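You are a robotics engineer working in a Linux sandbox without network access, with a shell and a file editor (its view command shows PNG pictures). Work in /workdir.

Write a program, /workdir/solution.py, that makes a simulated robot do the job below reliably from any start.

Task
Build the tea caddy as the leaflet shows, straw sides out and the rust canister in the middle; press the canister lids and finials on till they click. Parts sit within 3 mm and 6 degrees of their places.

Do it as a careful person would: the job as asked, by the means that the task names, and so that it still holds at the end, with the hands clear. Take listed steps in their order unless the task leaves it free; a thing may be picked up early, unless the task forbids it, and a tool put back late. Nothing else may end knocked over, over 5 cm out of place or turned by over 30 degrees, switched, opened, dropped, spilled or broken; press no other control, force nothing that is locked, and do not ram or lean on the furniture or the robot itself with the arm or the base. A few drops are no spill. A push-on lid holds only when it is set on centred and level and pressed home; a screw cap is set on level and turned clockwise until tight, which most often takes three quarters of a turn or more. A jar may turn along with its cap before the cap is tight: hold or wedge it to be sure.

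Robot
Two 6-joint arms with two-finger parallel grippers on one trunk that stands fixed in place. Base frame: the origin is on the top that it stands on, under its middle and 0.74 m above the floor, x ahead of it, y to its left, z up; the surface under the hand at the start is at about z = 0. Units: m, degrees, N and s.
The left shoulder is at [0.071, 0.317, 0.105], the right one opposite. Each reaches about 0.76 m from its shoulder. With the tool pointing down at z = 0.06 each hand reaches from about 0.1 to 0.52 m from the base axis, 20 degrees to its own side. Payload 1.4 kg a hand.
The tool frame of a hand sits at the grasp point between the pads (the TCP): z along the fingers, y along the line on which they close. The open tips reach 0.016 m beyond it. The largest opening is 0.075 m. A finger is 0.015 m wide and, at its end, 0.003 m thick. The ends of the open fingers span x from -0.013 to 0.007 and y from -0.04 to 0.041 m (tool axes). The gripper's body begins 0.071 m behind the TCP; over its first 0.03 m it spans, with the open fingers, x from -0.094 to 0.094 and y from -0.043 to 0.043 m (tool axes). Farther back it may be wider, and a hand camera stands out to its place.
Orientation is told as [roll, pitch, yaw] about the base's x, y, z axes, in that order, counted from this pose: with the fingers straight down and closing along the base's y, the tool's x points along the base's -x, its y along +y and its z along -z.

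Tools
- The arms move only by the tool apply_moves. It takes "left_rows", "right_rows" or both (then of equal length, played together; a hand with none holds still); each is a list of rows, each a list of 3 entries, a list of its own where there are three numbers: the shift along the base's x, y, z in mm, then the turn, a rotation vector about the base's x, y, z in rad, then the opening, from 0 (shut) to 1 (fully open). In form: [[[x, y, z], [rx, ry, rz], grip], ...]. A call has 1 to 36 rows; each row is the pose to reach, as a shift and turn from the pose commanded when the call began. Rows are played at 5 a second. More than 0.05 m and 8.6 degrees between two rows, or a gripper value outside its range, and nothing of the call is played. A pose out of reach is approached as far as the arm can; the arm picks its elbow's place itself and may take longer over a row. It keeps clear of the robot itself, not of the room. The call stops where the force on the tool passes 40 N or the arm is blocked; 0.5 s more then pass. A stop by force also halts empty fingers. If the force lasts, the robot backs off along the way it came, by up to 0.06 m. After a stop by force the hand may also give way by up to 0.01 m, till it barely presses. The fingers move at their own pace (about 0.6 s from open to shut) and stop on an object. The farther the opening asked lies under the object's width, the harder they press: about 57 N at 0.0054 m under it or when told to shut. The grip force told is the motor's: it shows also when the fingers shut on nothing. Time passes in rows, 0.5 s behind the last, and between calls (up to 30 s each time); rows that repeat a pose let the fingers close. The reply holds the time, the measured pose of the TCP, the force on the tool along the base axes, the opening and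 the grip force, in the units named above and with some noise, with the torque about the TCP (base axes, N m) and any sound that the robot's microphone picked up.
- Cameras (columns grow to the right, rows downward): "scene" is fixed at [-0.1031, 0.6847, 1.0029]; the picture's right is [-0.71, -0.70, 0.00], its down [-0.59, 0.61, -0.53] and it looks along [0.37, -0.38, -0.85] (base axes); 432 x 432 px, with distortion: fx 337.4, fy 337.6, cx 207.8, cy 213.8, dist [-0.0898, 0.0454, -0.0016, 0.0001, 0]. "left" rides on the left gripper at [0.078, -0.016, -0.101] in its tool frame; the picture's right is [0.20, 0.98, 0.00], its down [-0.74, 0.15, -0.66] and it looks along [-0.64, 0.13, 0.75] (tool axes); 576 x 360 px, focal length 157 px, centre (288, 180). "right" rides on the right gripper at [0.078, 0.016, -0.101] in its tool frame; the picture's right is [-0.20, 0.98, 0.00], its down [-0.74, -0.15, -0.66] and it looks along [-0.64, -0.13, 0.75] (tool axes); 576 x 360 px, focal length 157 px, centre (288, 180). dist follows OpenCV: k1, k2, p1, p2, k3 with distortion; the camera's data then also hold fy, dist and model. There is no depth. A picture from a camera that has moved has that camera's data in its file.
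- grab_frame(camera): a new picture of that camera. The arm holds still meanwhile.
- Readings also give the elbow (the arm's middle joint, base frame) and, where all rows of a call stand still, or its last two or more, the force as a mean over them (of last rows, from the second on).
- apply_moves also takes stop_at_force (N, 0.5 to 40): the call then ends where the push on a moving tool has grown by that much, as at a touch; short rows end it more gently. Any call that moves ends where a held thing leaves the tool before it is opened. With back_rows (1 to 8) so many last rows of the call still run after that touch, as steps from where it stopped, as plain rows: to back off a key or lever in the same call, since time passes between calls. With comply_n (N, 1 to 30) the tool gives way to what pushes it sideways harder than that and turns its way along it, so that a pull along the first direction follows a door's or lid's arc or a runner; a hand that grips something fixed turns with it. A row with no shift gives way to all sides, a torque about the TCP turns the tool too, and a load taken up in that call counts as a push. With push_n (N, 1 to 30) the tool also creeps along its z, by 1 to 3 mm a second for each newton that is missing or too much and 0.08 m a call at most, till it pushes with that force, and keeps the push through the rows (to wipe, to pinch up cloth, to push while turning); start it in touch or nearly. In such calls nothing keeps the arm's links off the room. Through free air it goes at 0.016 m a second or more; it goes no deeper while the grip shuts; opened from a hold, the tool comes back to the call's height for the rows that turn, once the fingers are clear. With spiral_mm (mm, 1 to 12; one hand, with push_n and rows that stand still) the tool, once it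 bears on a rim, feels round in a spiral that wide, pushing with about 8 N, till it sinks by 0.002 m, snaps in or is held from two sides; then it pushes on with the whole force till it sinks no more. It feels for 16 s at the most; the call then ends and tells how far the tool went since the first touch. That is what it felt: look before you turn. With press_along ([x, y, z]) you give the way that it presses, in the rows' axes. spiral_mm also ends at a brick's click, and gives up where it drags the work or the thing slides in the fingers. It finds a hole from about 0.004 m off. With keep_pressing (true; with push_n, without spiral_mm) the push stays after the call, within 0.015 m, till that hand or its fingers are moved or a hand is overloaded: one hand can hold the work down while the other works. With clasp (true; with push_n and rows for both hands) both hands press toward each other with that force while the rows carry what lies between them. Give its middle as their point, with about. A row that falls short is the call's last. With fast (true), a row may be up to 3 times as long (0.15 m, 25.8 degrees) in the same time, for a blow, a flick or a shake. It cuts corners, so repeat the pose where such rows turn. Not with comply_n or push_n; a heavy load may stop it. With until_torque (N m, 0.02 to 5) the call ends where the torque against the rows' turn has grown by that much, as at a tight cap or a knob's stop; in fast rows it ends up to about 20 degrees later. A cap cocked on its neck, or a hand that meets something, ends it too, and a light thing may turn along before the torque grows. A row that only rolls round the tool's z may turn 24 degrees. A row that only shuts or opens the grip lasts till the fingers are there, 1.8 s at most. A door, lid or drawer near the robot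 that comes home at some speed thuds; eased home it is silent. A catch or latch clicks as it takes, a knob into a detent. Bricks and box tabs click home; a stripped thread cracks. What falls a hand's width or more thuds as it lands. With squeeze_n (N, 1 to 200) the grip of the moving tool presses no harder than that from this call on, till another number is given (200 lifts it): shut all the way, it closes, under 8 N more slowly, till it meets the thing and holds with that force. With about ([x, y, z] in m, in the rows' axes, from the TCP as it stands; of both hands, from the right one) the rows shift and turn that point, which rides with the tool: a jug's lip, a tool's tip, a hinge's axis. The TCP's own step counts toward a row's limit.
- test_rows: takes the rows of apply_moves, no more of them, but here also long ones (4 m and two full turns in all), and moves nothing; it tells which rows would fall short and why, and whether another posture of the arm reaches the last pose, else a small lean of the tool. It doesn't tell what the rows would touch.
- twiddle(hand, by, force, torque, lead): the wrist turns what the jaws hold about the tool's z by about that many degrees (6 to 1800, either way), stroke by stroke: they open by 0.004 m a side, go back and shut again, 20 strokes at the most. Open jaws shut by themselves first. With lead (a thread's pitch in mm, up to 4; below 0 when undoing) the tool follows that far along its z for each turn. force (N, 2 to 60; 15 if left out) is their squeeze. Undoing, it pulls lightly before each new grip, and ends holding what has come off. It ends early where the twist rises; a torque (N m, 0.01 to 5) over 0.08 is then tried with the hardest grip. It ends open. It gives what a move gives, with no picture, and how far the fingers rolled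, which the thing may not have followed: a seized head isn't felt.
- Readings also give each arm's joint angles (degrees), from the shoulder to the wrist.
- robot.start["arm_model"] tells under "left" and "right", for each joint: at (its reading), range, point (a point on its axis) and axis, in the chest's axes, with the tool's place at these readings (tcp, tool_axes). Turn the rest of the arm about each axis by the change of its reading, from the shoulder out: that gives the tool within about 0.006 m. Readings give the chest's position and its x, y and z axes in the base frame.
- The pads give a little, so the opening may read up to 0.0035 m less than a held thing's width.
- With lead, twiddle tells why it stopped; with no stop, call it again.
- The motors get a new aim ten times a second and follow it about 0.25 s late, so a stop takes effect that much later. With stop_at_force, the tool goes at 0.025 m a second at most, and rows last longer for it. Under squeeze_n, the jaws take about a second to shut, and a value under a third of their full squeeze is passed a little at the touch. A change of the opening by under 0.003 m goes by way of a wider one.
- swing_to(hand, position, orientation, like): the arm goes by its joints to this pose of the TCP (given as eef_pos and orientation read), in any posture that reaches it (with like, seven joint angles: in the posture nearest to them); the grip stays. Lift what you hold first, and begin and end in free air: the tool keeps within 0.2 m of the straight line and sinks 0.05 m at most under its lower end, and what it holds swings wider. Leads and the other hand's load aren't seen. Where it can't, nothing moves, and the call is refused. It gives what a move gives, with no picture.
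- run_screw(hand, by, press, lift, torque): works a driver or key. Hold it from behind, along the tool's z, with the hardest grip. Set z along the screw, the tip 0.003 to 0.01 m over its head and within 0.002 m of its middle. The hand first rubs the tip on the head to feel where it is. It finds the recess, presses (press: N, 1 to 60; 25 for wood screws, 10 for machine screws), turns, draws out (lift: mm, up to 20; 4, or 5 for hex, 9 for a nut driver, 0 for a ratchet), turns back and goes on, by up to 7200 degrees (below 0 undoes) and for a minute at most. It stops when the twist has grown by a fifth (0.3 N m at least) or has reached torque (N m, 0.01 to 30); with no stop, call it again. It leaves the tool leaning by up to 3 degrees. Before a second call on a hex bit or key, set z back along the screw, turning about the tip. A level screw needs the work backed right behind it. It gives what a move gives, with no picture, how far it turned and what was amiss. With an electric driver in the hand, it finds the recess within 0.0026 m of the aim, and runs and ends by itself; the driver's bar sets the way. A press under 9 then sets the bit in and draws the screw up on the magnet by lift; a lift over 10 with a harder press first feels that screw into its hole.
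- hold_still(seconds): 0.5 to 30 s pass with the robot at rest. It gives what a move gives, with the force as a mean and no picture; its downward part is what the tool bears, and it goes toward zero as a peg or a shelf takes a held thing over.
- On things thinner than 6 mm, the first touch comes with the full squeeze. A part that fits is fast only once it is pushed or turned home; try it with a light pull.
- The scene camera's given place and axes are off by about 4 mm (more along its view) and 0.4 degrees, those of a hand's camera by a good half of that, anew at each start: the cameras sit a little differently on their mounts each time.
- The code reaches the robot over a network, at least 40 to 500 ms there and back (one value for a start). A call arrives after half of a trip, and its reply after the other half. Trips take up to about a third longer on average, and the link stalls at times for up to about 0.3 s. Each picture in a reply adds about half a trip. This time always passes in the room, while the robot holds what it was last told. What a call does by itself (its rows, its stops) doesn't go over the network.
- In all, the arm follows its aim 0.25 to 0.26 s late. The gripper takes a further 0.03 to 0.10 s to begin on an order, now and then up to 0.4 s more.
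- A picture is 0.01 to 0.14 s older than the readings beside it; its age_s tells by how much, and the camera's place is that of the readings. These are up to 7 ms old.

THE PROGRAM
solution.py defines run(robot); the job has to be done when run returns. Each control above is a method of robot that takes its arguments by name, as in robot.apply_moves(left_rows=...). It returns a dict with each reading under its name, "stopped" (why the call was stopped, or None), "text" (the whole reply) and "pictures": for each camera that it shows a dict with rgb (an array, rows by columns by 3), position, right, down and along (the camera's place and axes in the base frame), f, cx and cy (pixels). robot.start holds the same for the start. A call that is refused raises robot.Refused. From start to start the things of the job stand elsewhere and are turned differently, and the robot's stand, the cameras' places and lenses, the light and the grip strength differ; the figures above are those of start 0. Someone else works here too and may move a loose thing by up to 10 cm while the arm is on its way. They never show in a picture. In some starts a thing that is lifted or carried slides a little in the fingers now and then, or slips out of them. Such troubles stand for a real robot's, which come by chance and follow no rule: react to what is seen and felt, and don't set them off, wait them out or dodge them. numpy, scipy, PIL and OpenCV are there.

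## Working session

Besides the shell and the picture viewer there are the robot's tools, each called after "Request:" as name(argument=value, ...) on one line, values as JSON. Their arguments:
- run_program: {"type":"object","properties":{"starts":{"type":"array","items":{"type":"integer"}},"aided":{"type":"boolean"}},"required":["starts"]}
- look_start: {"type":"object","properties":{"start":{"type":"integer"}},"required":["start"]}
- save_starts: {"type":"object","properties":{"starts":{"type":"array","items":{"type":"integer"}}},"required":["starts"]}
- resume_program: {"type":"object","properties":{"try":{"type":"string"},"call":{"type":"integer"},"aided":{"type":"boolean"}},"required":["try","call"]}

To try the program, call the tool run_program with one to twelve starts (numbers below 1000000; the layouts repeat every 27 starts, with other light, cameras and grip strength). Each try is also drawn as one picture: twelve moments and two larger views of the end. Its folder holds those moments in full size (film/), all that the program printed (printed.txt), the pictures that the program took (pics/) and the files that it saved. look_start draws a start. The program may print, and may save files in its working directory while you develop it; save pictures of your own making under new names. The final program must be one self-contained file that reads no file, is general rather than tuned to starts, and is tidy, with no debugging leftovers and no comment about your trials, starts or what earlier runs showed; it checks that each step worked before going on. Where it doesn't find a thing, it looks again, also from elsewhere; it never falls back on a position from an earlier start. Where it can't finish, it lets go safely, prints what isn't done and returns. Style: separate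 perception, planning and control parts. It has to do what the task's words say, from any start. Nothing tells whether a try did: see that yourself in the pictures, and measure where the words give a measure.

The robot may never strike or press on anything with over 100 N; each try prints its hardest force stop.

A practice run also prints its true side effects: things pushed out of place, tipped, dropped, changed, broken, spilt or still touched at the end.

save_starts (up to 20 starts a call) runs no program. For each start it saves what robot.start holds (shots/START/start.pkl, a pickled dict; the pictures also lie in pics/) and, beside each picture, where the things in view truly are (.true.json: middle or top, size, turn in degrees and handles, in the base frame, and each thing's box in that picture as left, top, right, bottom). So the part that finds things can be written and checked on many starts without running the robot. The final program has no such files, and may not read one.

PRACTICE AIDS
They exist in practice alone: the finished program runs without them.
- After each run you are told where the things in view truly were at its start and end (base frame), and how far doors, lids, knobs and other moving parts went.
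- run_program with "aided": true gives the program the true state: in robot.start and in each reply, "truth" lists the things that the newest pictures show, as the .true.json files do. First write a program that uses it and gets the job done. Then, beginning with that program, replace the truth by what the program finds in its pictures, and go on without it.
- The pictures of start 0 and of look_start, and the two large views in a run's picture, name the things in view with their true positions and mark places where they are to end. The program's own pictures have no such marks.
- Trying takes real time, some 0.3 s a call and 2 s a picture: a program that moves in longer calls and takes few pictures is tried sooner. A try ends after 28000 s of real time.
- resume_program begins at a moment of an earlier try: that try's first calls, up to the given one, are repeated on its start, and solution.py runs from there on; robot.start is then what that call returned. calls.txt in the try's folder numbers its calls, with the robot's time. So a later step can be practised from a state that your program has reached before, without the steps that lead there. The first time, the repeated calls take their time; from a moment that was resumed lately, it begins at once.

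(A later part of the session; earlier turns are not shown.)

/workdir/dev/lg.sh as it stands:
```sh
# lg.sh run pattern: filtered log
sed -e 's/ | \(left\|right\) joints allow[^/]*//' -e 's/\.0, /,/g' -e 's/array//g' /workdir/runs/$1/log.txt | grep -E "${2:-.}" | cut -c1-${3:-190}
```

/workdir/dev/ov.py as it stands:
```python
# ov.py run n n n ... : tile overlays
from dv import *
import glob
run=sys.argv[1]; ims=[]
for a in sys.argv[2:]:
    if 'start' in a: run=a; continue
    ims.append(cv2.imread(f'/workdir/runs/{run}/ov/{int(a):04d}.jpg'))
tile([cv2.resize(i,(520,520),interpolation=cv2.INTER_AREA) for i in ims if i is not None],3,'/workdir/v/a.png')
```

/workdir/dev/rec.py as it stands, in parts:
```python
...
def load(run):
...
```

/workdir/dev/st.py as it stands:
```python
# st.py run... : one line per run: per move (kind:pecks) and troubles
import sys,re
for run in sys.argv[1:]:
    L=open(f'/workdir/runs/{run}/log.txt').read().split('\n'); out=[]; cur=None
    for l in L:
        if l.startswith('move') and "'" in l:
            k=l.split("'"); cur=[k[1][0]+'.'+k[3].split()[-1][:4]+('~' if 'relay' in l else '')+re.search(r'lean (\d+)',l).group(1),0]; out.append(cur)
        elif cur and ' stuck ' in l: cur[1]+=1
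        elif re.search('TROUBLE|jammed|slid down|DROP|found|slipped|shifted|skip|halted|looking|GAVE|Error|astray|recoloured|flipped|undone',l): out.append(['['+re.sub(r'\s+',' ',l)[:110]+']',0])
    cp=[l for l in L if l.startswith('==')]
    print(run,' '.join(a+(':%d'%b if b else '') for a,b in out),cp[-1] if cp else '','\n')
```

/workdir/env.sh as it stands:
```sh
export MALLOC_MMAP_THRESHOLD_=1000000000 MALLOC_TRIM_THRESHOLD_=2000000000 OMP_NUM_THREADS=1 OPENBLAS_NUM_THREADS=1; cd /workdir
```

```bash
cd /workdir; . env.sh; python dev/st.py 022_start64; bash dev/lg.sh 022_start64 . 170 | tail -22; python dev/calls.py 022_start64 426 440; cat dev/t6.py; sed -n 1,83p src/b_shapes.py
```

```text
022_start64 [26 found 23] l.cani0 l.cani5 l.cani0 l.lid25:8 r.lid~0 l.lid0 [221 shifted? canister lid False] [221 shifted? canister lid False] [221 TROUBLE the canister lid is not where it was] [230 found again canister lid at [ 309.2 -131.5 -0.2] from [239.2 -99.8]] l.lid10 [237 shifted? canister lid False] [237 shifted? canister lid False] r.lid~25 l.lid0 l.post5 l.post10 l.post5 [375 halted None row 2 (row 2: the arm would meet the robot's body; short by 0.003 m and 0.0 degrees)] l.post15 l.pane0 l.pane5 l.pane5 l.pane~0 l.pane5:1 l.coll0 l.fini0 l.fini5 [619 shifted? finial False] [619 shifted? finial False] l.fini5 r.fini~10 l.fini10 l.lid10 [undone []] == checkpoint 735 t=1084 cpu=204 real=1500 

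709 opened    err [0.0 0.0 0.0 0.0 0.0 0.0] F [0 0 0] w 21.8
711 left      err [0.0 0.0 0.0 0.0 0.0 0.0] F [-4  1 -1] w 21.8 seen True 1.00/0.75/0/n33 miss canister lid,teal canister
711 off seat [-1.0  0.2  0.5  0.1 -0.0 -0.1]
== checkpoint 711 t=1052 cpu=197 real=1459
move ('left', 'sunburst lid', ([453, 39, -0.0]), 'to', ([376,249, 81.0]), '', 'cost 0.6 lean 10')
714 above     err [0.0 0.0 0.0 0.0 0.0 0.0] F [ 1 -1  0] w 33.9 seen True 0.79/0.52/1/n192
716 take      err [-0.2 -0.9 -1.2 -0.2 -0.1  0.1] F [-6  3 -1] w 33.9 seen True 0.77/0.57/4/n230
718 take0     err [-1.4  0.3  4.9  0.0 -0.1  0.1] F [0 0 1] w 33.9 seen True 0.92/0.75/3/n262 miss finial
720 gripped   err [-0.4 -0.2 -0.4  0.2  0.1  0.1] F [-2  1  1] w 18.4
723 lifted    err [0.0 0.0 0.0 0.0 0.0 0.0] F [-2  1 -2] w 18.4 seen True 0.95/0.78/0/n252 Sin [ 3.8 -0.0 30.0] sd [0.4 0.4 0.5] pl False miss finial
725 above     err [0.0 0.0 0.0 0.0 0.0 0.0] F [ 2 -1  0] w 18.4 seen True 0.87/0.80/0/n224 Sin [ 4.0 -0.1 30.0] sd [0.2 0.2 0.4] pl True miss canister lid
728 entry     err [-0.2 -0.6 -0.1 -0.0  0.0 -0.2] F [ 0  1 -2] w 18.4 seen True 0.99/0.96/1/n189 Sin [ 4.0 -0.2 29.9] sd [0.2 0.2 0.4] pl True miss finial,long panel
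728 entry2    err [-0.2 -0.6  0.9 -0.0  0.0 -0.2] F [ 0  1 -2] w 18.4 seen True 0.99/0.96/1/n189 Sin [ 4.0 -0.2 29.9] sd [0.2 0.2 0.4] pl True miss finial,long panel
729 down 6.5  err [ 0.3 -0.3 -5.5 -0.1 -0.1  0.2] F [0 1 0] w 18.4
730 down -2   err [ 0.9  0.2 -0.2  0.0 -0.1  0.1] F [2 0 2] w 18.4
731 press 0   err [ 0.9  0.0 -0.1  0.0 -0.1  0.1] F [-1  1 -1] w 18.4
732 seated    err [ 0.7 -0.3  0.2 -0.1 -0.5  0.0] F [-1  1 -1] w 18.4 seen True 0.99/0.98/0/n188 Sin [ 3.8 -0.2 29.6] sd [0.2 0.2 0.3] pl True miss finial
733 opened    err [0.0 0.0 0.0 0.0 0.0 0.0] F [-2  0 -1] w 26.7
735 left      err [0.0 0.0 0.0 0.0 0.0 0.0] F [-5  0 -3] w 26.7 seen True 1.00/0.99/0/n186
735 off seat [ 0.6 -0.2  0.5 -0.2 -0.6 -0.0]
== checkpoint 735 t=1084 cpu=204 real=1500
undone []
426 l 2 [249, 475, 102] [0, -1, 87] J [-49, 4, 106, 70, 90, 38] F [0, 0, 0] w 19.4  
427 look left
428 l 5 [249, 475, 66] [0, 0, 87] J [-49, 5, 112, 62, 90, 38] F [2, 3, 1] w 19.4  
429 look left
430 l 1 [249, 476, 66] [0, 0, 87] J [-49, 5, 113, 62, 90, 38] F [0, 2, 2] w 4.3  
431 l 3 [249, 474, 71] [0, 0, 87] J [-49, 5, 112, 63, 90, 38] F [-3, -3, -3] w 4.3  
432 l 4 [249, 473, 91] [0, 0, 87] J [-49, 4, 108, 68, 90, 38] F [1, 1, 0] w 4.3  
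433 look left
434 l 17 [330, 243, 170] [0, 3, 93] J [1, 0, 95, 85, 87, 94] F [-2, 0, 0] w 4.3  
435 look left
436 l 2 [335, 242, 148] [0, 3, 93] J [1, 0, 100, 79, 87, 94] F [3, 1, 1] w 4.3  
437 l 2 [334, 242, 142] [0, 3, 93] J [1, 0, 102, 78, 87, 94] F [1, 1, 2] w 4.3  
438 look left
439 l 1 [334, 241, 142] [0, 2, 93] J [2, 0, 102, 78, 88, 94] F [0, 0, 0] w 4.3  
440 l 1 [334, 242, 142] [0, 2, 93] J [1, 0, 102, 78, 88, 94] F [0, -1, 1] w 4.3  
from pj import *
np.set_printoptions(precision=1,suppress=True,linewidth=200)
job=job_of('022_start64',int(sys.argv[1])); sc=job.scene
seats=[s for s in dict(job.steps)['panels'] if not s.done]
for kind in PANELS.values():
  for rest in (2,3):
    for yaw in (0,50,100,140):
      t=[t for t in sc.things if t.kind is kind and t.parent and t.parent.kind is RACKS][0]; keep=t.pose,t.parent
      spot=next(free_places(sc,t,['left']))[:2,3]; sc.put(t,upright(*spot,0,yaw*DEG)@kind.rests[rest].pose,ON_TABLE); o=[]; t0=time.time()
      for _ in range(5):
        m=plan(sc,[t],seats,0,job.draws)
        if m is None: o.append('FAIL'); break
        l1=np.degrees(np.arccos(-(m.thing.pose@m.grip)[2,2].clip(-1,1)))
        o.append(f"{m.side[0]} w{m.width*1000:.0f} lean{l1:.0f} cost {m.cost:.1f} -> {m.seat.pose[:3,3]*1000} up {m.seat.pose[2,2]:.0f}")
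        if m.seat.on: break
        sc.put(t,m.seat.pose,ON_TABLE)
      print(kind.name,rest,yaw,spot,'%.0fs'%(time.time()-t0),' | '.join(o)); sc.put(t,keep[0],IN_RACK,keep[1])


# =============================================================================
# Shapes of the things, in mm, each standing on z = 0
# =============================================================================

TABLE, DARK, WOOD, HOLE, BRASS, TEAL, RUST, GOLD, PALE, BOARD, PAPER, BACK = range(12)
TINTS = np.array([(0, 0, 0), (0, 0, -.25), (.48, -.08, -.08), (.58, -.2, -.36), (.63, .24, -.13), (-.43, .34, -.1),
                  (.65, -.19, -.15), (.57, .26, -.07), (.31, 0, .04), (.56, .1, -.12), (.08, .02, .14), (.43, .04, -.07)])
CORNERS = [(1, 1), (-1, 1), (-1, -1), (1, -1)]


def square(x, y=None, at=(0, 0)):
    """A rectangle by its half widths."""
    return at[0] - x, at[0] + x, at[1] - (y or x), at[1] + (y or x)


RODS = [(80 * i, 50 * j) for i, j in CORNERS]
RINGS = [(-47, 0), (0, 0), (47, 0)]

PLINTH = Shape([Block(WOOD, 0, 16, square(99.4, 69.6))]
               + [Block(BRASS, 16, 74, square(3.6, at=rod)) for rod in RODS]
               + [Round(BRASS, 74, 92.5, 2.9, at=rod) for rod in RODS]
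               + [Round(BRASS, 16, 20.6, 23.4, at=ring, bore=21) for ring in RINGS],
               [Block(WOOD, 0, 16, square(100, 70)), Block(BRASS, 16, 20.6, square(70.5, 23.5))]
               + [Round(BRASS, 16, 96, 5, 4, at=rod) for rod in RODS])


def canister(stuff):
    return Shape([Round(BRASS, 0, 3, 20.15), Round(stuff, 3, 35.2, 20.15, bore=18),
                  Round(BRASS, 35.2, 42.3, 19.3, 18.3, bore=17.5), Round(BRASS, 3, 35.3, 19.3, bore=17.5, traced=False)], [Round(stuff, 0, 42.5, 20.4)])


def panel(half):
    """A panel with its straw side towards -y."""
    return Shape([Block(PALE, 0, 58.5, square(half - 0.6, 2.27)),
                  Block(TEAL, 0, 58.5, square(half - 0.6, 0.03, (0, -2.27)), traced=False),
                  Block(BACK, 0, 58.5, square(half - 0.6, 0.03, (0, 2.27)), traced=False)],
                 [Block(PALE, 0, 59, square(half, 2.5))])


CAP = Shape([Round(BRASS, 0, 9.3, 20.85), Round(BRASS, 9.3, 12, 20.85, 8, traced=False)], [Round(BRASS, 0, 12, 21.3)])
POST = Shape([Block(WOOD, 0, 59, square(4.2, at=(7.45 * i, 7.45 * j))) for i, j in CORNERS]
             + [Block(WOOD, 0, 59, square(8.25, 3.25)), Block(WOOD, 0, 59, square(3.25, 8.25)),
                Block(HOLE, 59, 59.05, square(4.27))], [Block(WOOD, 0, 59.5, square(12))])
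COLLAR_BARS = [(-93.75, 93.75, 38.25, 63.85), (-93.75, 93.75, -63.85, -38.25),
               (68.2, 93.75, -38.25, 38.25), (-93.75, -68.2, -38.25, 38.25)]
COLLAR = Shape([Block(WOOD, 0, 9.2, bar) for bar in COLLAR_BARS]
               + [Block(HOLE, 9.2, 9.25, square(3.9, at=rod)) for rod in RODS],
               [Block(WOOD, 0, 10, bar) for bar in COLLAR_BARS])
FINIAL = Shape([Round(BRASS, 0, 11.8, 7.05), Round(BRASS, 11.8, 16.5, 5, traced=False), Round(BRASS, 16.5, 21.8, 6.5, 1.9)],
               [Round(BRASS, 0, 23, 7.3)])
SUNBURST = Shape([Block(WOOD, 0, 7, square(67, 37.5)), Block(WOOD, 7, 11.4, square(70.2, 43.7)),
                  Block(TEAL, 11.4, 11.45, square(70.2, 43.7), traced=False),
                  Round(BRASS, 11.4, 18.8, 6, 9.5, traced=False), Round(BRASS, 18.8, 28.8, 9.55)],
                 [Block(TEAL, 0, 11.5, square(70.5, 44)), Round(BRASS, 11.5, 31, 9.8)])
RACK = Shape([Block(BOARD, 0, 16.2, square(34.9, 76))])
LEAFLET = Shape([Block(PAPER, 0, 270, (0, 2, -210, 210), (125.5, 127.5, -210, 210))],
                [Block(PAPER, 0, 280, (-6, 190, -218, 218), (120, 140, -218, 218))])

OPEN = 0.075


# A finger's cross-sections in the tool's axes: z, back x, front x, thickness.
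FINGER = [(-62, -85, 9, 24), (-50, -50, 9, 20.2), (-4.5, -20.4, 6.8, 4.6), (12, -7.8, 6.2, 3.5), (16, -2.6, 5.3, 2.2)]


def gripper(width, sections=FINGER):
    """A gripper opened to this width (mm), as its own camera sees it."""
    fingers = [Block(DARK, a[0], b[0], *((s[1], s[2], *sorted((way * width / 2, way * (width / 2 + s[3])))) for s in (a, b)),
                     traced=a[0] > -55) for a, b in zip(sections, sections[1:]) for way in (1, -1)]
    return Shape(fingers + [Block(DARK, -92, -62, (-90, 0, -45, 45), traced=False),
                            Block(DARK, -80, -62, (-90, 6, -width / 2 - 26, width / 2 + 26), traced=False),
                            Round(DARK, -200, -90, 32, at=(-44, 0), traced=False)])


MAST = Shape([Round(DARK, 0, 75, 58), Round(DARK, 75, 800, 40, at=(-12, 0))])
FOOT = Shape([Round(DARK, 0, 150, 44), Block(DARK, 0, 12, (-50, 40, -102, 102))])
FOOT_GUARD = Shape([Round(DARK, 0, 145, 52), Block(DARK, 0, 70, (-45, 70, -95, 95), (-35, 35, -112, 112))])
OTHER_HAND = Shape([Block(DARK, -140, 25, (-115, 120, -82, 82)), Round(DARK, -290, -140, 75, at=(-44, 0))])
LINK = Shape([Round(DARK, -55, 55, 65)])
WALL = Shape([Block(DARK, 0, 900, (0, 100, -1000, 1000))])
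CLUTTER = Shape([Block(DARK, 0, 100, (-200, 900, -600, 1000))])
```

```bash
cd /workdir; . env.sh; grep -l "left the tool" runs/*/log.txt runs/*/calls.txt runs/*/printed.txt 2>/dev/null; for r in runs/*; do f=$r/log.txt; [ -f $f ] && echo -n "$(basename $r):$(grep -c ' lifted ' $f):$(grep -c 'left the tool' $f) "; done; echo; python - <<'EOF'
import pickle,glob,re
for d in sorted(glob.glob('/workdir/runs/*')):
    try: C=pickle.load(open(d+'/calls.pkl','rb'))
    except Exception as e: continue
    Cs=[]
    for f in sorted(glob.glob(d+'/calls0*.pkl')): Cs+=pickle.load(open(f,'rb'))
    Cs+=C
    for i,(nm,kw,r) in enumerate(Cs):
        t=r.get('text','') if isinstance(r,dict) else ''
        if 'left the tool' in t or 'thud' in t:
            s='left' if 'left_rows' in kw else 'right'
            print(d[-12:],i,nm,r.get('stopped'),re.findall('^heard.*',t,re.M),r.get(s+'_eef_pos'),r.get(s+'_gripper_width'))
EOF
```

```text
runs/017_start6/log.txt
runs/019_start56/log.txt
runs/022_start62/log.txt
006_start13:0:0 007_start13:0:0 008_start0:0:0 008_start18:0:0 008_start2:0:0 008_start21:0:0 008_start5:0:0 008_start9:0:0 009_start0:9:0 013_start0:3:0 013_start1:5:0 013_start3:5:0 013_start4:4:0 014_start0:14:0 014_start3:14:0 015_start0:0:0 016_start0:11:0 017_start2:10:0 017_start5:12:0 017_start6:14:1 017_start7:23:0 017_start8:0:0 017_start9:8:0 018_start12:0:0 018_start18:0:0 018_start20:0:0 018_start23:0:0 019_start32:15:0 019_start45:5:0 019_start50:26:0 019_start56:17:1 021_start32:4:0 022_start62:21:1 022_start64:24:0 022_start65:2:0 022_start72:27:0 023_start38:28:0 023_start39:26:0 023_start40:21:0 023_start41:23:0 Traceback (most recent call last):
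  File "<stdin>", line 8, in <module>
ValueError: too many values to unpack (expected 3)
```

```bash
cd /workdir; . env.sh; cat dev/calls.py dev/rec.py; grep -B8 -A3 "left the tool" runs/017_start6/log.txt | cut -c1-200
```

```text
# calls.py run a b : one line for each call
from dv import *
from rec import load
np.set_printoptions(precision=0)
L=open(f'/workdir/runs/{sys.argv[1]}/log.txt').readline(); off=int(L.split('/cp')[1].split('.')[0]) if 'resuming' in L else 0
C=load(sys.argv[1])
for n in range(int(sys.argv[2]),int(sys.argv[3])+1):
    nm,kw,r=C[n-off]
    if nm!='apply_moves': print(n,'look',kw['camera']); continue
    s='left' if 'left_rows' in kw else 'right'; I=lambda v,k=1:np.round(np.array(v)*k).astype(int).tolist()
    print(n,s[0],len(kw[s+'_rows']),I(r[s+'_eef_pos'],1000),I(r[s+'_orientation']),'J',I(np.array(r[s+'_joint angles'])[JOINTS]),'F',I(r[s+'_force']),'w',round(r[s+'_gripper_width']*1000,1),(r['stopped'] or '')[:70],[l for l in r['text'].split('\n') if l.startswith('heard')] or '')
# records every call of a run (development only)
import pickle,time,cv2,numpy as np
def log(*a): print(*a,file=open('log.txt','a'))
class Rec:
    def __init__(s,robot):
        s._r=robot; s.start=robot.start; s.Refused=robot.Refused; s.n=0; s.last=s.start; s.f=open('calls.pkl','wb'); pickle.dump(('start',{},s.start),s.f)
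    def __getattr__(s,name):
        def call(**kw):
            s.n+=1; t=time.time(); rep=getattr(s._r,name)(**kw); s.last=rep
            if s.n%100==0: s.f=open(f'calls{s.n:05d}.pkl','wb')
            pickle.dump((name,kw,{k:v for k,v in rep.items()}),s.f); s.f.flush(); return rep
        return call
def load(run):
    import glob; out=[]
    for name in sorted(glob.glob(f'/workdir/runs/{run}/calls*.pkl')):
        f=open(name,'rb')
        while True:
            try: out.append(pickle.load(f))
            except (EOFError,pickle.UnpicklingError): break
    return out
520 opened    err [0.0 0.0 0.0 0.0 0.0 0.0] F [ 1 -1  1] w 31.3 | left joints allow a turn about the tool's z of: [150.0, -90.0]
522 left      err [0.0 0.0 0.0 0.0 0.0 0.0] F [-3  1 -2] w 31.3 seen True 0.83/0.73/0/n107
522 off seat [ 0.1  0.5  0.1 -0.1 -0.3  0.2]
== checkpoint 522 t=752 cpu=146 real=1249
move ('left', 'long panel', array([406.0, 457.0,   5.0]), 'to', array([365.0, 212.0,  18.0]), '', 'cost 0.7 lean 10')
524 shifted? rack False
524 shifted? rack False
524 TROUBLE the rack is not where it was
535 halted stopped in row 12 (left hand): the held thing left the tool; the commanded pose is now the measured one False
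535 skip view the left arm was stopped on its way
545 found again rack at [347.3 547.2   0.1] from [386.9 462.7]
== checkpoint 545 t=837 cpu=205 real=1443
```

Request:
run_program(starts=[42,43,44,46])

```text
start 42: the program ran to its end; ended at 1096 s after 788 calls; force stops 0; side effects: none; picture: runs/024_start42/film.png
truly, at the start (base frame, m): caddy plinth middle [0.222, 0.221, 0.048], turned -111.0 degrees; teal tea canister middle [0.138, 0.507, 0.021], turned -179.0 degrees; rust tea canister middle [0.434, 0.348, 0.021], turned 27.0 degrees; golden tea canister middle [0.442, 0.683, 0.021], turned 8.0 degrees; grooved post middle [0.257, 0.558, 0.03], turned 147.0 degrees; grooved post middle [0.512, 0.452, 0.03], turned -71.0 degrees; grooved post middle [0.528, 0.548, 0.03], turned -51.0 degrees; grooved post middle [0.479, 0.088, 0.03], turned 2.0 degrees; short straw panel middle [0.254, 0.441, 0.035], turned -95.0 degrees; short straw panel middle [0.294, 0.438, 0.035], turned -95.0 degrees; long straw panel middle [0.333, 0.434, 0.035], turned -95.0 degrees; long straw panel middle [0.373, 0.431, 0.035], turned -95.0 degrees; caddy collar middle [0.231, -0.02, 0.005], turned -102.0 degrees; sunburst lid middle [0.429, -0.071, 0.016], turned -91.0 degrees; canister lid middle [0.228, -0.279, 0.006], turned 84.0 degrees; canister lid middle [0.296, -0.173, 0.006], turned 137.0 degrees
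truly, at the end (base frame, m): caddy plinth middle [0.222, 0.221, 0.048], turned -110.0 degrees; grooved post middle [0.241, 0.129, 0.048], turned -109.0 degrees; grooved post middle [0.203, 0.314, 0.048], turned -25.0 degrees; grooved post middle [0.147, 0.164, 0.048], turned -21.0 degrees; short straw panel middle [0.195, 0.146, 0.048], turned -20.0 degrees; long straw panel middle [0.174, 0.238, 0.048], turned -110.0 degrees; caddy collar middle [0.222, 0.222, 0.083], turned -110.0 degrees; sunburst lid middle [0.222, 0.223, 0.097], turned -110.0 degrees; brass finial middle [0.241, 0.129, 0.1], turned -10.0 degrees; brass finial middle [0.297, 0.279, 0.1], turned -125.0 degrees; brass finial middle [0.203, 0.314, 0.1], turned 17.0 degrees; brass finial middle [0.148, 0.164, 0.1], turned 85.0 degrees; panel rack middle [0.312, 0.436, 0.009], turned -94.0 degrees
undone []

start 43: the program ran to its end; ended at 1182 s after 729 calls; force stops 0; side effects: none; picture: runs/024_start43/film.png
truly, at the start (base frame, m): caddy plinth middle [0.301, 0.223, 0.048], turned -172.0 degrees; teal tea canister middle [0.416, 0.628, 0.021], turned -135.0 degrees; rust tea canister middle [0.343, 0.613, 0.021], turned -10.0 degrees; golden tea canister middle [0.175, 0.564, 0.021], turned -36.0 degrees; grooved post middle [0.366, 0.705, 0.03], turned -30.0 degrees; grooved post middle [0.43, 0.401, 0.03], turned -178.0 degrees; grooved post middle [0.36, 0.537, 0.03], turned 48.0 degrees; grooved post middle [0.565, 0.63, 0.03], turned 153.0 degrees; short straw panel middle [0.233, 0.375, 0.035], turned -74.0 degrees; short straw panel middle [0.272, 0.386, 0.035], turned -74.0 degrees; long straw panel middle [0.31, 0.397, 0.035], turned -74.0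 degrees; long straw panel middle [0.348, 0.408, 0.035], turned -74.0 degrees; caddy collar middle [0.265, 0.005, 0.005], turned -88.0 degrees; sunburst lid middle [0.442, -0.021, 0.016], turned -81.0 degrees; canister lid middle [0.434, -0.246, 0.006], turned 32.0 degrees; canister lid middle [0.18, -0.206, 0.006], turned -134.0 degrees
truly, at the end (base frame, m): caddy plinth middle [0.301, 0.223, 0.048], turned -172.0 degrees; caddy collar middle [0.302, 0.223, 0.083], turned 8.0 degrees; sunburst lid middle [0.301, 0.223, 0.097], turned 7.0 degrees; brass finial middle [0.228, 0.163, 0.1], turned -107.0 degrees; brass finial middle [0.373, 0.284, 0.1], turned 163.0 degrees; brass finial middle [0.215, 0.262, 0.1], turned -52.0 degrees; brass finial middle [0.387, 0.184, 0.1], turned 50.0 degrees
undone []

start 44: the program ran to its end; ended at 1214 s after 911 calls; force stops 0; side effects: none; picture: runs/024_start44/film.png
truly, at the start (base frame, m): caddy plinth middle [0.302, 0.252, 0.048], turned -175.0 degrees; teal tea canister middle [0.582, 0.55, 0.021], turned 134.0 degrees; rust tea canister middle [0.317, 0.548, 0.021], turned -60.0 degrees; golden tea canister middle [0.435, 0.573, 0.021], turned -11.0 degrees; grooved post middle [0.245, 0.652, 0.03], turned 60.0 degrees; grooved post middle [0.396, 0.705, 0.03], turned 108.0 degrees; grooved post middle [0.476, 0.483, 0.03], turned -88.0 degrees; grooved post middle [0.443, 0.322, 0.03], turned -126.0 degrees; short straw panel middle [0.254, 0.428, 0.035], turned -94.0 degrees; short straw panel middle [0.294, 0.425, 0.035], turned -94.0 degrees; long straw panel middle [0.334, 0.423, 0.035], turned -94.0 degrees; long straw panel middle [0.374, 0.42, 0.035], turned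 -94.0 degrees; caddy collar middle [0.295, -0.013, 0.005], turned 92.0 degrees; sunburst lid middle [0.504, -0.241, 0.016], turned 107.0 degrees; canister lid middle [0.366, -0.231, 0.006], turned 99.0 degrees; canister lid middle [0.232, -0.19, 0.006], turned -87.0 degrees
truly, at the end (base frame, m): caddy plinth middle [0.302, 0.252, 0.048], turned -175.0 degrees; grooved post middle [0.227, 0.195, 0.048], turned 6.0 degrees; grooved post middle [0.217, 0.295, 0.048], turned 5.0 degrees; grooved post middle [0.386, 0.21, 0.048], turned -89.0 degrees; long straw panel middle [0.307, 0.203, 0.048], turned 6.0 degrees; caddy collar middle [0.302, 0.251, 0.083], turned -174.0 degrees; sunburst lid middle [0.302, 0.251, 0.097], turned -175.0 degrees; brass finial middle [0.377, 0.31, 0.1], turned -57.0 degrees; brass finial middle [0.386, 0.21, 0.1], turned 69.0 degrees; brass finial middle [0.227, 0.195, 0.1], turned -15.0 degrees; brass finial middle [0.217, 0.294, 0.1], turned -102.0 degrees
undone []

start 46: the program ran to its end; ended at 1219 s after 580 calls; force stops 0; side effects: none; picture: runs/024_start46/film.png
truly, at the start (base frame, m): caddy plinth middle [0.387, 0.195, 0.048], turned 179.0 degrees; teal tea canister middle [0.278, 0.549, 0.021], turned -62.0 degrees; rust tea canister middle [0.275, 0.674, 0.021], turned -29.0 degrees; golden tea canister middle [0.42, 0.614, 0.021], turned -112.0 degrees; grooved post middle [0.53, 0.301, 0.03], turned -98.0 degrees; grooved post middle [0.511, 0.387, 0.03], turned 24.0 degrees; grooved post middle [0.18, 0.275, 0.03], turned 83.0 degrees; grooved post middle [0.147, 0.466, 0.03], turned -105.0 degrees; short straw panel middle [0.289, 0.434, 0.035], turned -106.0 degrees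; short straw panel middle [0.327, 0.423, 0.035], turned -106.0 degrees; long straw panel middle [0.366, 0.412, 0.035], turned -106.0 degrees; long straw panel middle [0.404, 0.401, 0.035], turned -106.0 degrees; caddy collar middle [0.261, -0.044, 0.005], turned -52.0 degrees; sunburst lid middle [0.48, -0.075, 0.016], turned 133.0 degrees; canister lid middle [0.332, -0.296, 0.006], turned 61.0 degrees; canister lid middle [0.421, -0.221, 0.006], turned -170.0 degrees
truly, at the end (base frame, m): caddy plinth middle [0.387, 0.195, 0.048], turned 179.0 degrees; teal tea canister middle [0.341, 0.195, 0.039], turned -122.0 degrees; rust tea canister middle [0.387, 0.195, 0.039], turned -105.0 degrees; golden tea canister middle [0.434, 0.194, 0.039], turned 173.0 degrees; grooved post middle [0.468, 0.244, 0.048], turned -90.0 degrees; grooved post middle [0.467, 0.144, 0.048], turned -1.0 degrees; grooved post middle [0.307, 0.146, 0.048], turned 177.0 degrees; grooved post middle [0.308, 0.246, 0.048], turned 180.0 degrees; short straw panel middle [0.307, 0.196, 0.048], turned -90.0 degrees; short straw panel middle [0.468, 0.194, 0.048], turned 90.0 degrees; long straw panel middle [0.389, 0.245, 0.048], turned 179.0 degrees; caddy collar middle [0.261, -0.044, 0.005], turned -52.0 degrees; sunburst lid middle [0.48, -0.075, 0.016], turned 133.0 degrees; canister lid middle [0.434, 0.194, 0.061], turned -149.0 degrees; canister lid middle [0.387, 0.195, 0.061], turned -81.0 degrees; canister lid middle [0.341, 0.195, 0.061], turned 102.0 degrees
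undone ['panels', 'collar', 'finials', 'sunburst lid']
```

```bash
cd /workdir; . env.sh; python dev/st.py 024_start42 024_start43 024_start44 024_start46
```

```text
024_start42 [26 found 23] l.cani0 l.cani0 l.cani15 l.lid10:1 r.lid~10 l.lid0 r.lid~20 l.lid0:13 l.post5 l.post10 l.post10 l.post20:1 l.pane0 l.pane5 l.pane5 l.pane5 l.coll0 [618 shifted? plinth False] [618 shifted? plinth False] l.fini0 l.fini0 l.fini10 [685 shifted? finial False] [685 shifted? finial False] [685 TROUBLE the finial is not where it was] [693 found again finial at [500.3 9.5 -0.1] from [445.3 43.0]] l.fini20:2 l.fini25 l.lid20 [undone []] == checkpoint 786 t=1089 cpu=210 real=1771 

024_start43 [26 found 23] l.cani5 l.cani0 l.cani0 l.lid15:2 r.lid~0 [155 shifted? canister lid False] [155 shifted? canister lid False] [155 TROUBLE the canister lid is not where it was] [162 found again canister lid at [ 518.7 -281.1 -0.3] from [ 431.1 -245.7]] r.lid~5 l.lid0:1 r.lid~20 l.lid0 l.post5 l.post5 l.post20 l.post~45 [397 shifted? post True] l.post5 l.pane5 l.pane5 l.pane5 l.pane5 l.coll0 l.fini5 l.fini5 l.fini5 l.fini15 l.lid20 [undone []] == checkpoint 727 t=1175 cpu=204 real=1739 

024_start44 [26 found 23] l.cani30:2 l.cani0:20 [258 TROUBLE the rust canister does not go in] l.cani0 l.cani0:1 l.lid10 l.lid20 r.lid~0 l.lid0 l.post5:1 l.post5 l.post10 l.post20:1 l.pane5 l.pane5 l.pane5 l.pane5 l.coll0 l.fini5 l.fini5 l.fini5 l.fini5 r.lid~10 [850 halted stopped in row 9 (right hand): the held thing left the tool; the commanded pose is now the measured] [850 TROUBLE the sunburst lid is not where it was] [857 found again sunburst lid at [ 459.1 -164.7 -0.1] from [382.8 -82.5]] r.lid~0 l.lid10 [undone []] == checkpoint 909 t=1208 cpu=218 real=1923 

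024_start46 [26 found 23] l.cani0 l.cani5 l.cani10 r.lid~0 l.lid0 r.lid~0 l.lid0 r.lid~0 l.lid5:3 l.post5 l.post5 l.post15 l.post15 l.pane5 l.pane5 l.pane~15 l.pane10 [474 shifted? long panel False] [474 shifted? long panel False] [474 TROUBLE the long panel is not where it was] [481 found again long panel at [188.8 50.5 1.7] from [139.4 79.2]] l.pane15 l.pane~90 l.pane~135 [534 shifted? long panel False] [534 shifted? long panel False] [534 TROUBLE the long panel is not where it was] [GAVE UP the long panel is nowhere to be seen] [undone ['panels', 'collar', 'finials', 'sunburst lid']] == checkpoint 531 t=915 cpu=179 real=1284 
```

```bash
cd /workdir; . env.sh; bash dev/lg.sh 024_start46 . 175 | awk '/checkpoint 4[3-9]/{f=1} f' | head -64 | cut -c1-175; python dev/calls.py 024_start46 455 474
```

```text
== checkpoint 449 t=762 cpu=144 real=1069
move ('left', 'long panel', ([408,402,  5.0]), 'to', ([140, 80,  0.0]), 'relay', 'cost 5.0 lean 15')
452 above     err [0.0 0.0 0.0 0.0 0.0 0.0] F [-1  0  0] w 19.0 seen True 0.71/0.46/0/n92
454 take      err [ 0.3  0.6 -1.1 -0.0  0.2  0.2] F [ 1 -1  0] w 19.0 seen True 0.76/0.50/0/n102
456 take0     err [-0.1  0.6  1.7 -0.0  0.0 -0.1] F [5 0 0] w 19.0 seen True 0.71/0.44/1/n125
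458 gripped   err [-0.6 -0.2  1.2 -0.2  0.2 -0.1] F [1 0 0] w 4.0
461 lifted    err [0.0 0.0 0.0 0.0 0.0 0.0] F [ 1 -1 -1] w 4.2 seen True 0.59/0.35/4/n94 in [-13.1  -0.2  56.6] sd [0.3 0.6 0.5] pl True
463 above     err [0.0 0.0 0.0 0.0 0.0 0.0] F [1 0 0] w 4.2 seen True 0.89/0.62/0/n93 in [-13.2  -0.2  56.6] sd [0.4 0.6 0.5] pl None
467 press 0   err [-0.2 -0.5  0.0 -0.0  0.1 -0.1] F [-1  0  0] w 4.2
468 seated    err [-0.6 -0.8 -0.3 -0.1  0.2 -0.0] F [-1  0  0] w 4.2 seen True 0.89/0.61/0/n93 in [-13.3  -0.3  56.5] sd [0.4 0.5 0.5] pl None
469 opened    err [0.0 0.0 0.0 0.0 0.0 0.0] F [ 0  0 -1] w 12.3
471 left      err [0.0 0.0 0.0 0.0 0.0 0.0] F [-1  1 -1] w 12.3 seen False 0.50/0.04/5/n105 miss long panel
471 off seat [-0.6 -0.8 -0.3 -0.1  0.2 -0.0]
== checkpoint 471 t=800 cpu=149 real=1120
move ('left', 'long panel', ([139, 79,  0.0]), 'to', ([390,145, 18.0]), '', 'cost 0.7 lean 10')
474 shifted? long panel False
474 shifted? long panel False
474 bare 0.288 best 0.34
474 TROUBLE the long panel is not where it was
481 found again long panel at [188.8  50.5   1.7] from [139.4  79.2]
== checkpoint 481 t=813 cpu=157 real=1141
move ('left', 'short panel', ([331,424,  4.0]), 'to', ([471,195, 18.0]), '', 'cost 7.4 lean 15')
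484 above     err [0.0 0.0 0.0 0.0 0.0 0.0] F [2 0 0] w 19.1 seen True 0.61/0.49/0/n51
486 take      err [-0.2  0.2 -0.5 -0.1  0.3  0.1] F [0 0 1] w 19.1 seen True 0.68/0.40/0/n75
488 take0     err [-0.7  0.2  2.0 -0.1  0.2  0.2] F [1 0 2] w 19.1 seen True 0.55/0.41/1/n97
490 gripped   err [-0.4  0.4  1.9  0.0  0.0  0.2] F [2 0 1] w 4.3
493 lifted    err [0.0 0.0 0.0 0.0 0.0 0.0] F [ 0  0 -1] w 4.3 seen False 0.33/0.26/1/n54 in [-13.7   0.0  57.1] sd [0.5 0.8 0.5] pl True miss short panel
496 above     err [0.0 0.0 0.0 0.0 0.0 0.0] F [-2  0 -1] w 3.9 seen True 0.97/0.61/1/n58 in [-13.7  -0.1  57.1] sd [0.3 0.6 0.5] pl True miss canister lid,post,rust canister,t
499 entry     err [-0.3  0.2 -0.3  0.1  0.1 -0.1] F [5 1 3] w 3.9 seen False 0.43/0.27/0/n58 in [-13.7  -0.1  57.1] sd [0.3 0.5 0.5] pl True miss canister lid,post,teal canist
499 entry2    err [-0.3  0.2  0.7  0.1  0.1 -0.1] F [5 1 3] w 3.9 seen False 0.43/0.27/0/n58 in [-13.7  -0.1  57.1] sd [0.3 0.5 0.5] pl True miss canister lid,post,teal canist
500 down 59.5 err [-0.4  0.2 -6.2  0.0  0.2 -0.0] F [2 0 0] w 3.9
501 down 3    err [-0.2 -0.3  3.9 -0.0  0.1 -0.0] F [0 0 0] w 3.9
502 down -2   err [ 0.1 -0.2 -1.0 -0.0 -0.1  0.0] F [1 0 1] w 3.9
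503 press 0   err [ 0.0 -0.1 -0.8 -0.0 -0.1  0.1] F [1 0 2] w 3.9
504 seated    err [-0.1 -0.1 -0.7  0.0  0.0  0.0] F [1 0 2] w 3.9 seen True 0.89/0.69/0/n53 in [-13.8   0.0  57.1] sd [0.2 0.5 0.4] pl True miss golden canister,canister lid,t
505 opened    err [0.0 0.0 0.0 0.0 0.0 0.0] F [0 0 0] w 11.7
507 left      err [0.0 0.0 0.0 0.0 0.0 0.0] F [ 0  0 -1] w 11.7 seen True 0.97/0.71/0/n62 miss golden canister,canister lid,post,teal canister
507 off seat [-0.2 -0.1 -0.5  0.1 -0.1  0.6]
== checkpoint 507 t=869 cpu=169 real=1223
move ('left', 'long panel', ([189, 50,  2.0]), 'to', ([155,-66, 71.0]), 'relay', 'cost 19.6 lean 90')
510 above     err [0.0 0.0 0.0 0.0 0.0 0.0] F [-1 -1  0] w 72.7 seen True 0.88/0.74/0/n112
512 take      err [-0.7 -0.2 -0.0  0.2  0.1 -0.2] F [ 0 -2  1] w 72.7 seen True 0.99/0.94/0/n135
514 take0     err [1.5 0.7 1.7 0.1 0.2 0.0] F [1 0 2] w 72.7 seen True 0.97/0.92/1/n153 miss finial
518 gripped   err [-0.3 -0.9  0.2  0.1  0.2 -0.2] F [0 0 1] w 58.0
521 lifted    err [0.0 0.0 0.0 0.0 0.0 0.0] F [-1  0 -1] w 58.0 seen True 0.95/0.86/2/n152 Sin [-40.6  29.6  42.1] sd [0.3 0.4 0.4] pl None
523 above     err [0.0 0.0 0.0 0.0 0.0 0.0] F [0 0 0] w 58.0 seen True 0.91/0.59/1/n148 Sin [-40.6  29.5  42.3] sd [0.5 0.4 0.7] pl None
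527 press 0   err [ 0.3 -0.6 -0.7 -0.1  0.2  0.3] F [ 1 -1  2] w 58.0
528 seated    err [ 0.2 -1.0 -0.9 -0.2  0.2  0.3] F [ 1 -1  2] w 58.0 seen True 0.87/0.67/0/n147 in [-40.7  29.5  42.5] sd [0.4 0.3 0.7] pl None
529 opened    err [0.0 0.0 0.0 0.0 0.0 0.0] F [0 1 0] w 66.1
531 left      err [0.0 0.0 0.0 0.0 0.0 0.0] F [-1  0 -1] w 66.1 seen False 0.02/-0.03/0/n45 miss collar,long panel
531 off seat [ 0.2 -1.0 -0.9 -0.2  0.2  0.3]
== checkpoint 531 t=915 cpu=179 real=1284
move ('left', 'long panel', ([125,-15, 71.0]), 'to', ([160, 40,  0.0]), 'relay', 'cost 9.2 lean 135')
534 shifted? long panel False
534 shifted? long panel False
534 bare 0.492 best 0.15
534 TROUBLE the long panel is not where it was
GAVE UP the long panel is nowhere to be seen
undone ['panels', 'collar', 'finials', 'sunburst lid']
455 l 4 [405, 399, 61] [-2, 14, -107] J [-4, 13, 108, 55, 103, -111] F [5, 0, 0] w 19.0  
456 look left
457 l 1 [404, 398, 61] [-2, 13, -107] J [-3, 13, 108, 56, 103, -111] F [-1, 1, 0] w 12.2  
458 l 1 [405, 398, 61] [-2, 14, -107] J [-3, 13, 108, 55, 103, -111] F [1, 0, 0] w 4.0  
459 l 2 [405, 398, 68] [-2, 14, -107] J [-3, 13, 107, 57, 103, -111] F [2, 0, 0] w 4.0  
460 l 4 [405, 397, 88] [-2, 13, -107] J [-3, 12, 103, 62, 103, -111] F [1, -1, -1] w 4.2  
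461 look left
462 l 29 [140, 82, 123] [-3, 14, -122] J [82, 9, 99, 85, 97, -39] F [1, 0, 0] w 4.2  
463 look left
464 l 3 [141, 82, 75] [-3, 15, -122] J [82, 11, 108, 74, 97, -39] F [0, -2, 1] w 4.2  
465 l 2 [139, 82, 65] [-3, 15, -122] J [82, 12, 110, 72, 97, -39] F [1, -4, 1] w 4.2  
466 l 2 [140, 82, 62] [-3, 15, -122] J [82, 12, 110, 71, 97, -39] F [0, 0, 2] w 4.2  
467 l 2 [140, 82, 62] [-3, 15, -122] J [82, 12, 110, 71, 97, -39] F [-1, 0, 0] w 4.2  
468 look left
469 l 2 [140, 82, 62] [-3, 15, -122] J [82, 12, 110, 71, 97, -39] F [0, 0, -1] w 12.3  
470 l 4 [141, 82, 93] [-3, 14, -122] J [82, 10, 105, 78, 97, -39] F [-1, 1, -1] w 12.3  
471 look left
472 l 5 [145, 89, 128] [-2, -11, -120] J [70, -8, 110, 73, 80, -51] F [0, -1, 0] w 12.3  
473 l 1 [144, 89, 129] [-2, -11, -120] J [70, -9, 110, 73, 80, -50] F [1, -2, 2] w 19.1  
474 look left
```

```bash
cd /workdir; . env.sh; python dev/ov.py 024_start46 468 471 510 521 528 531
```

```text
(no output)
```

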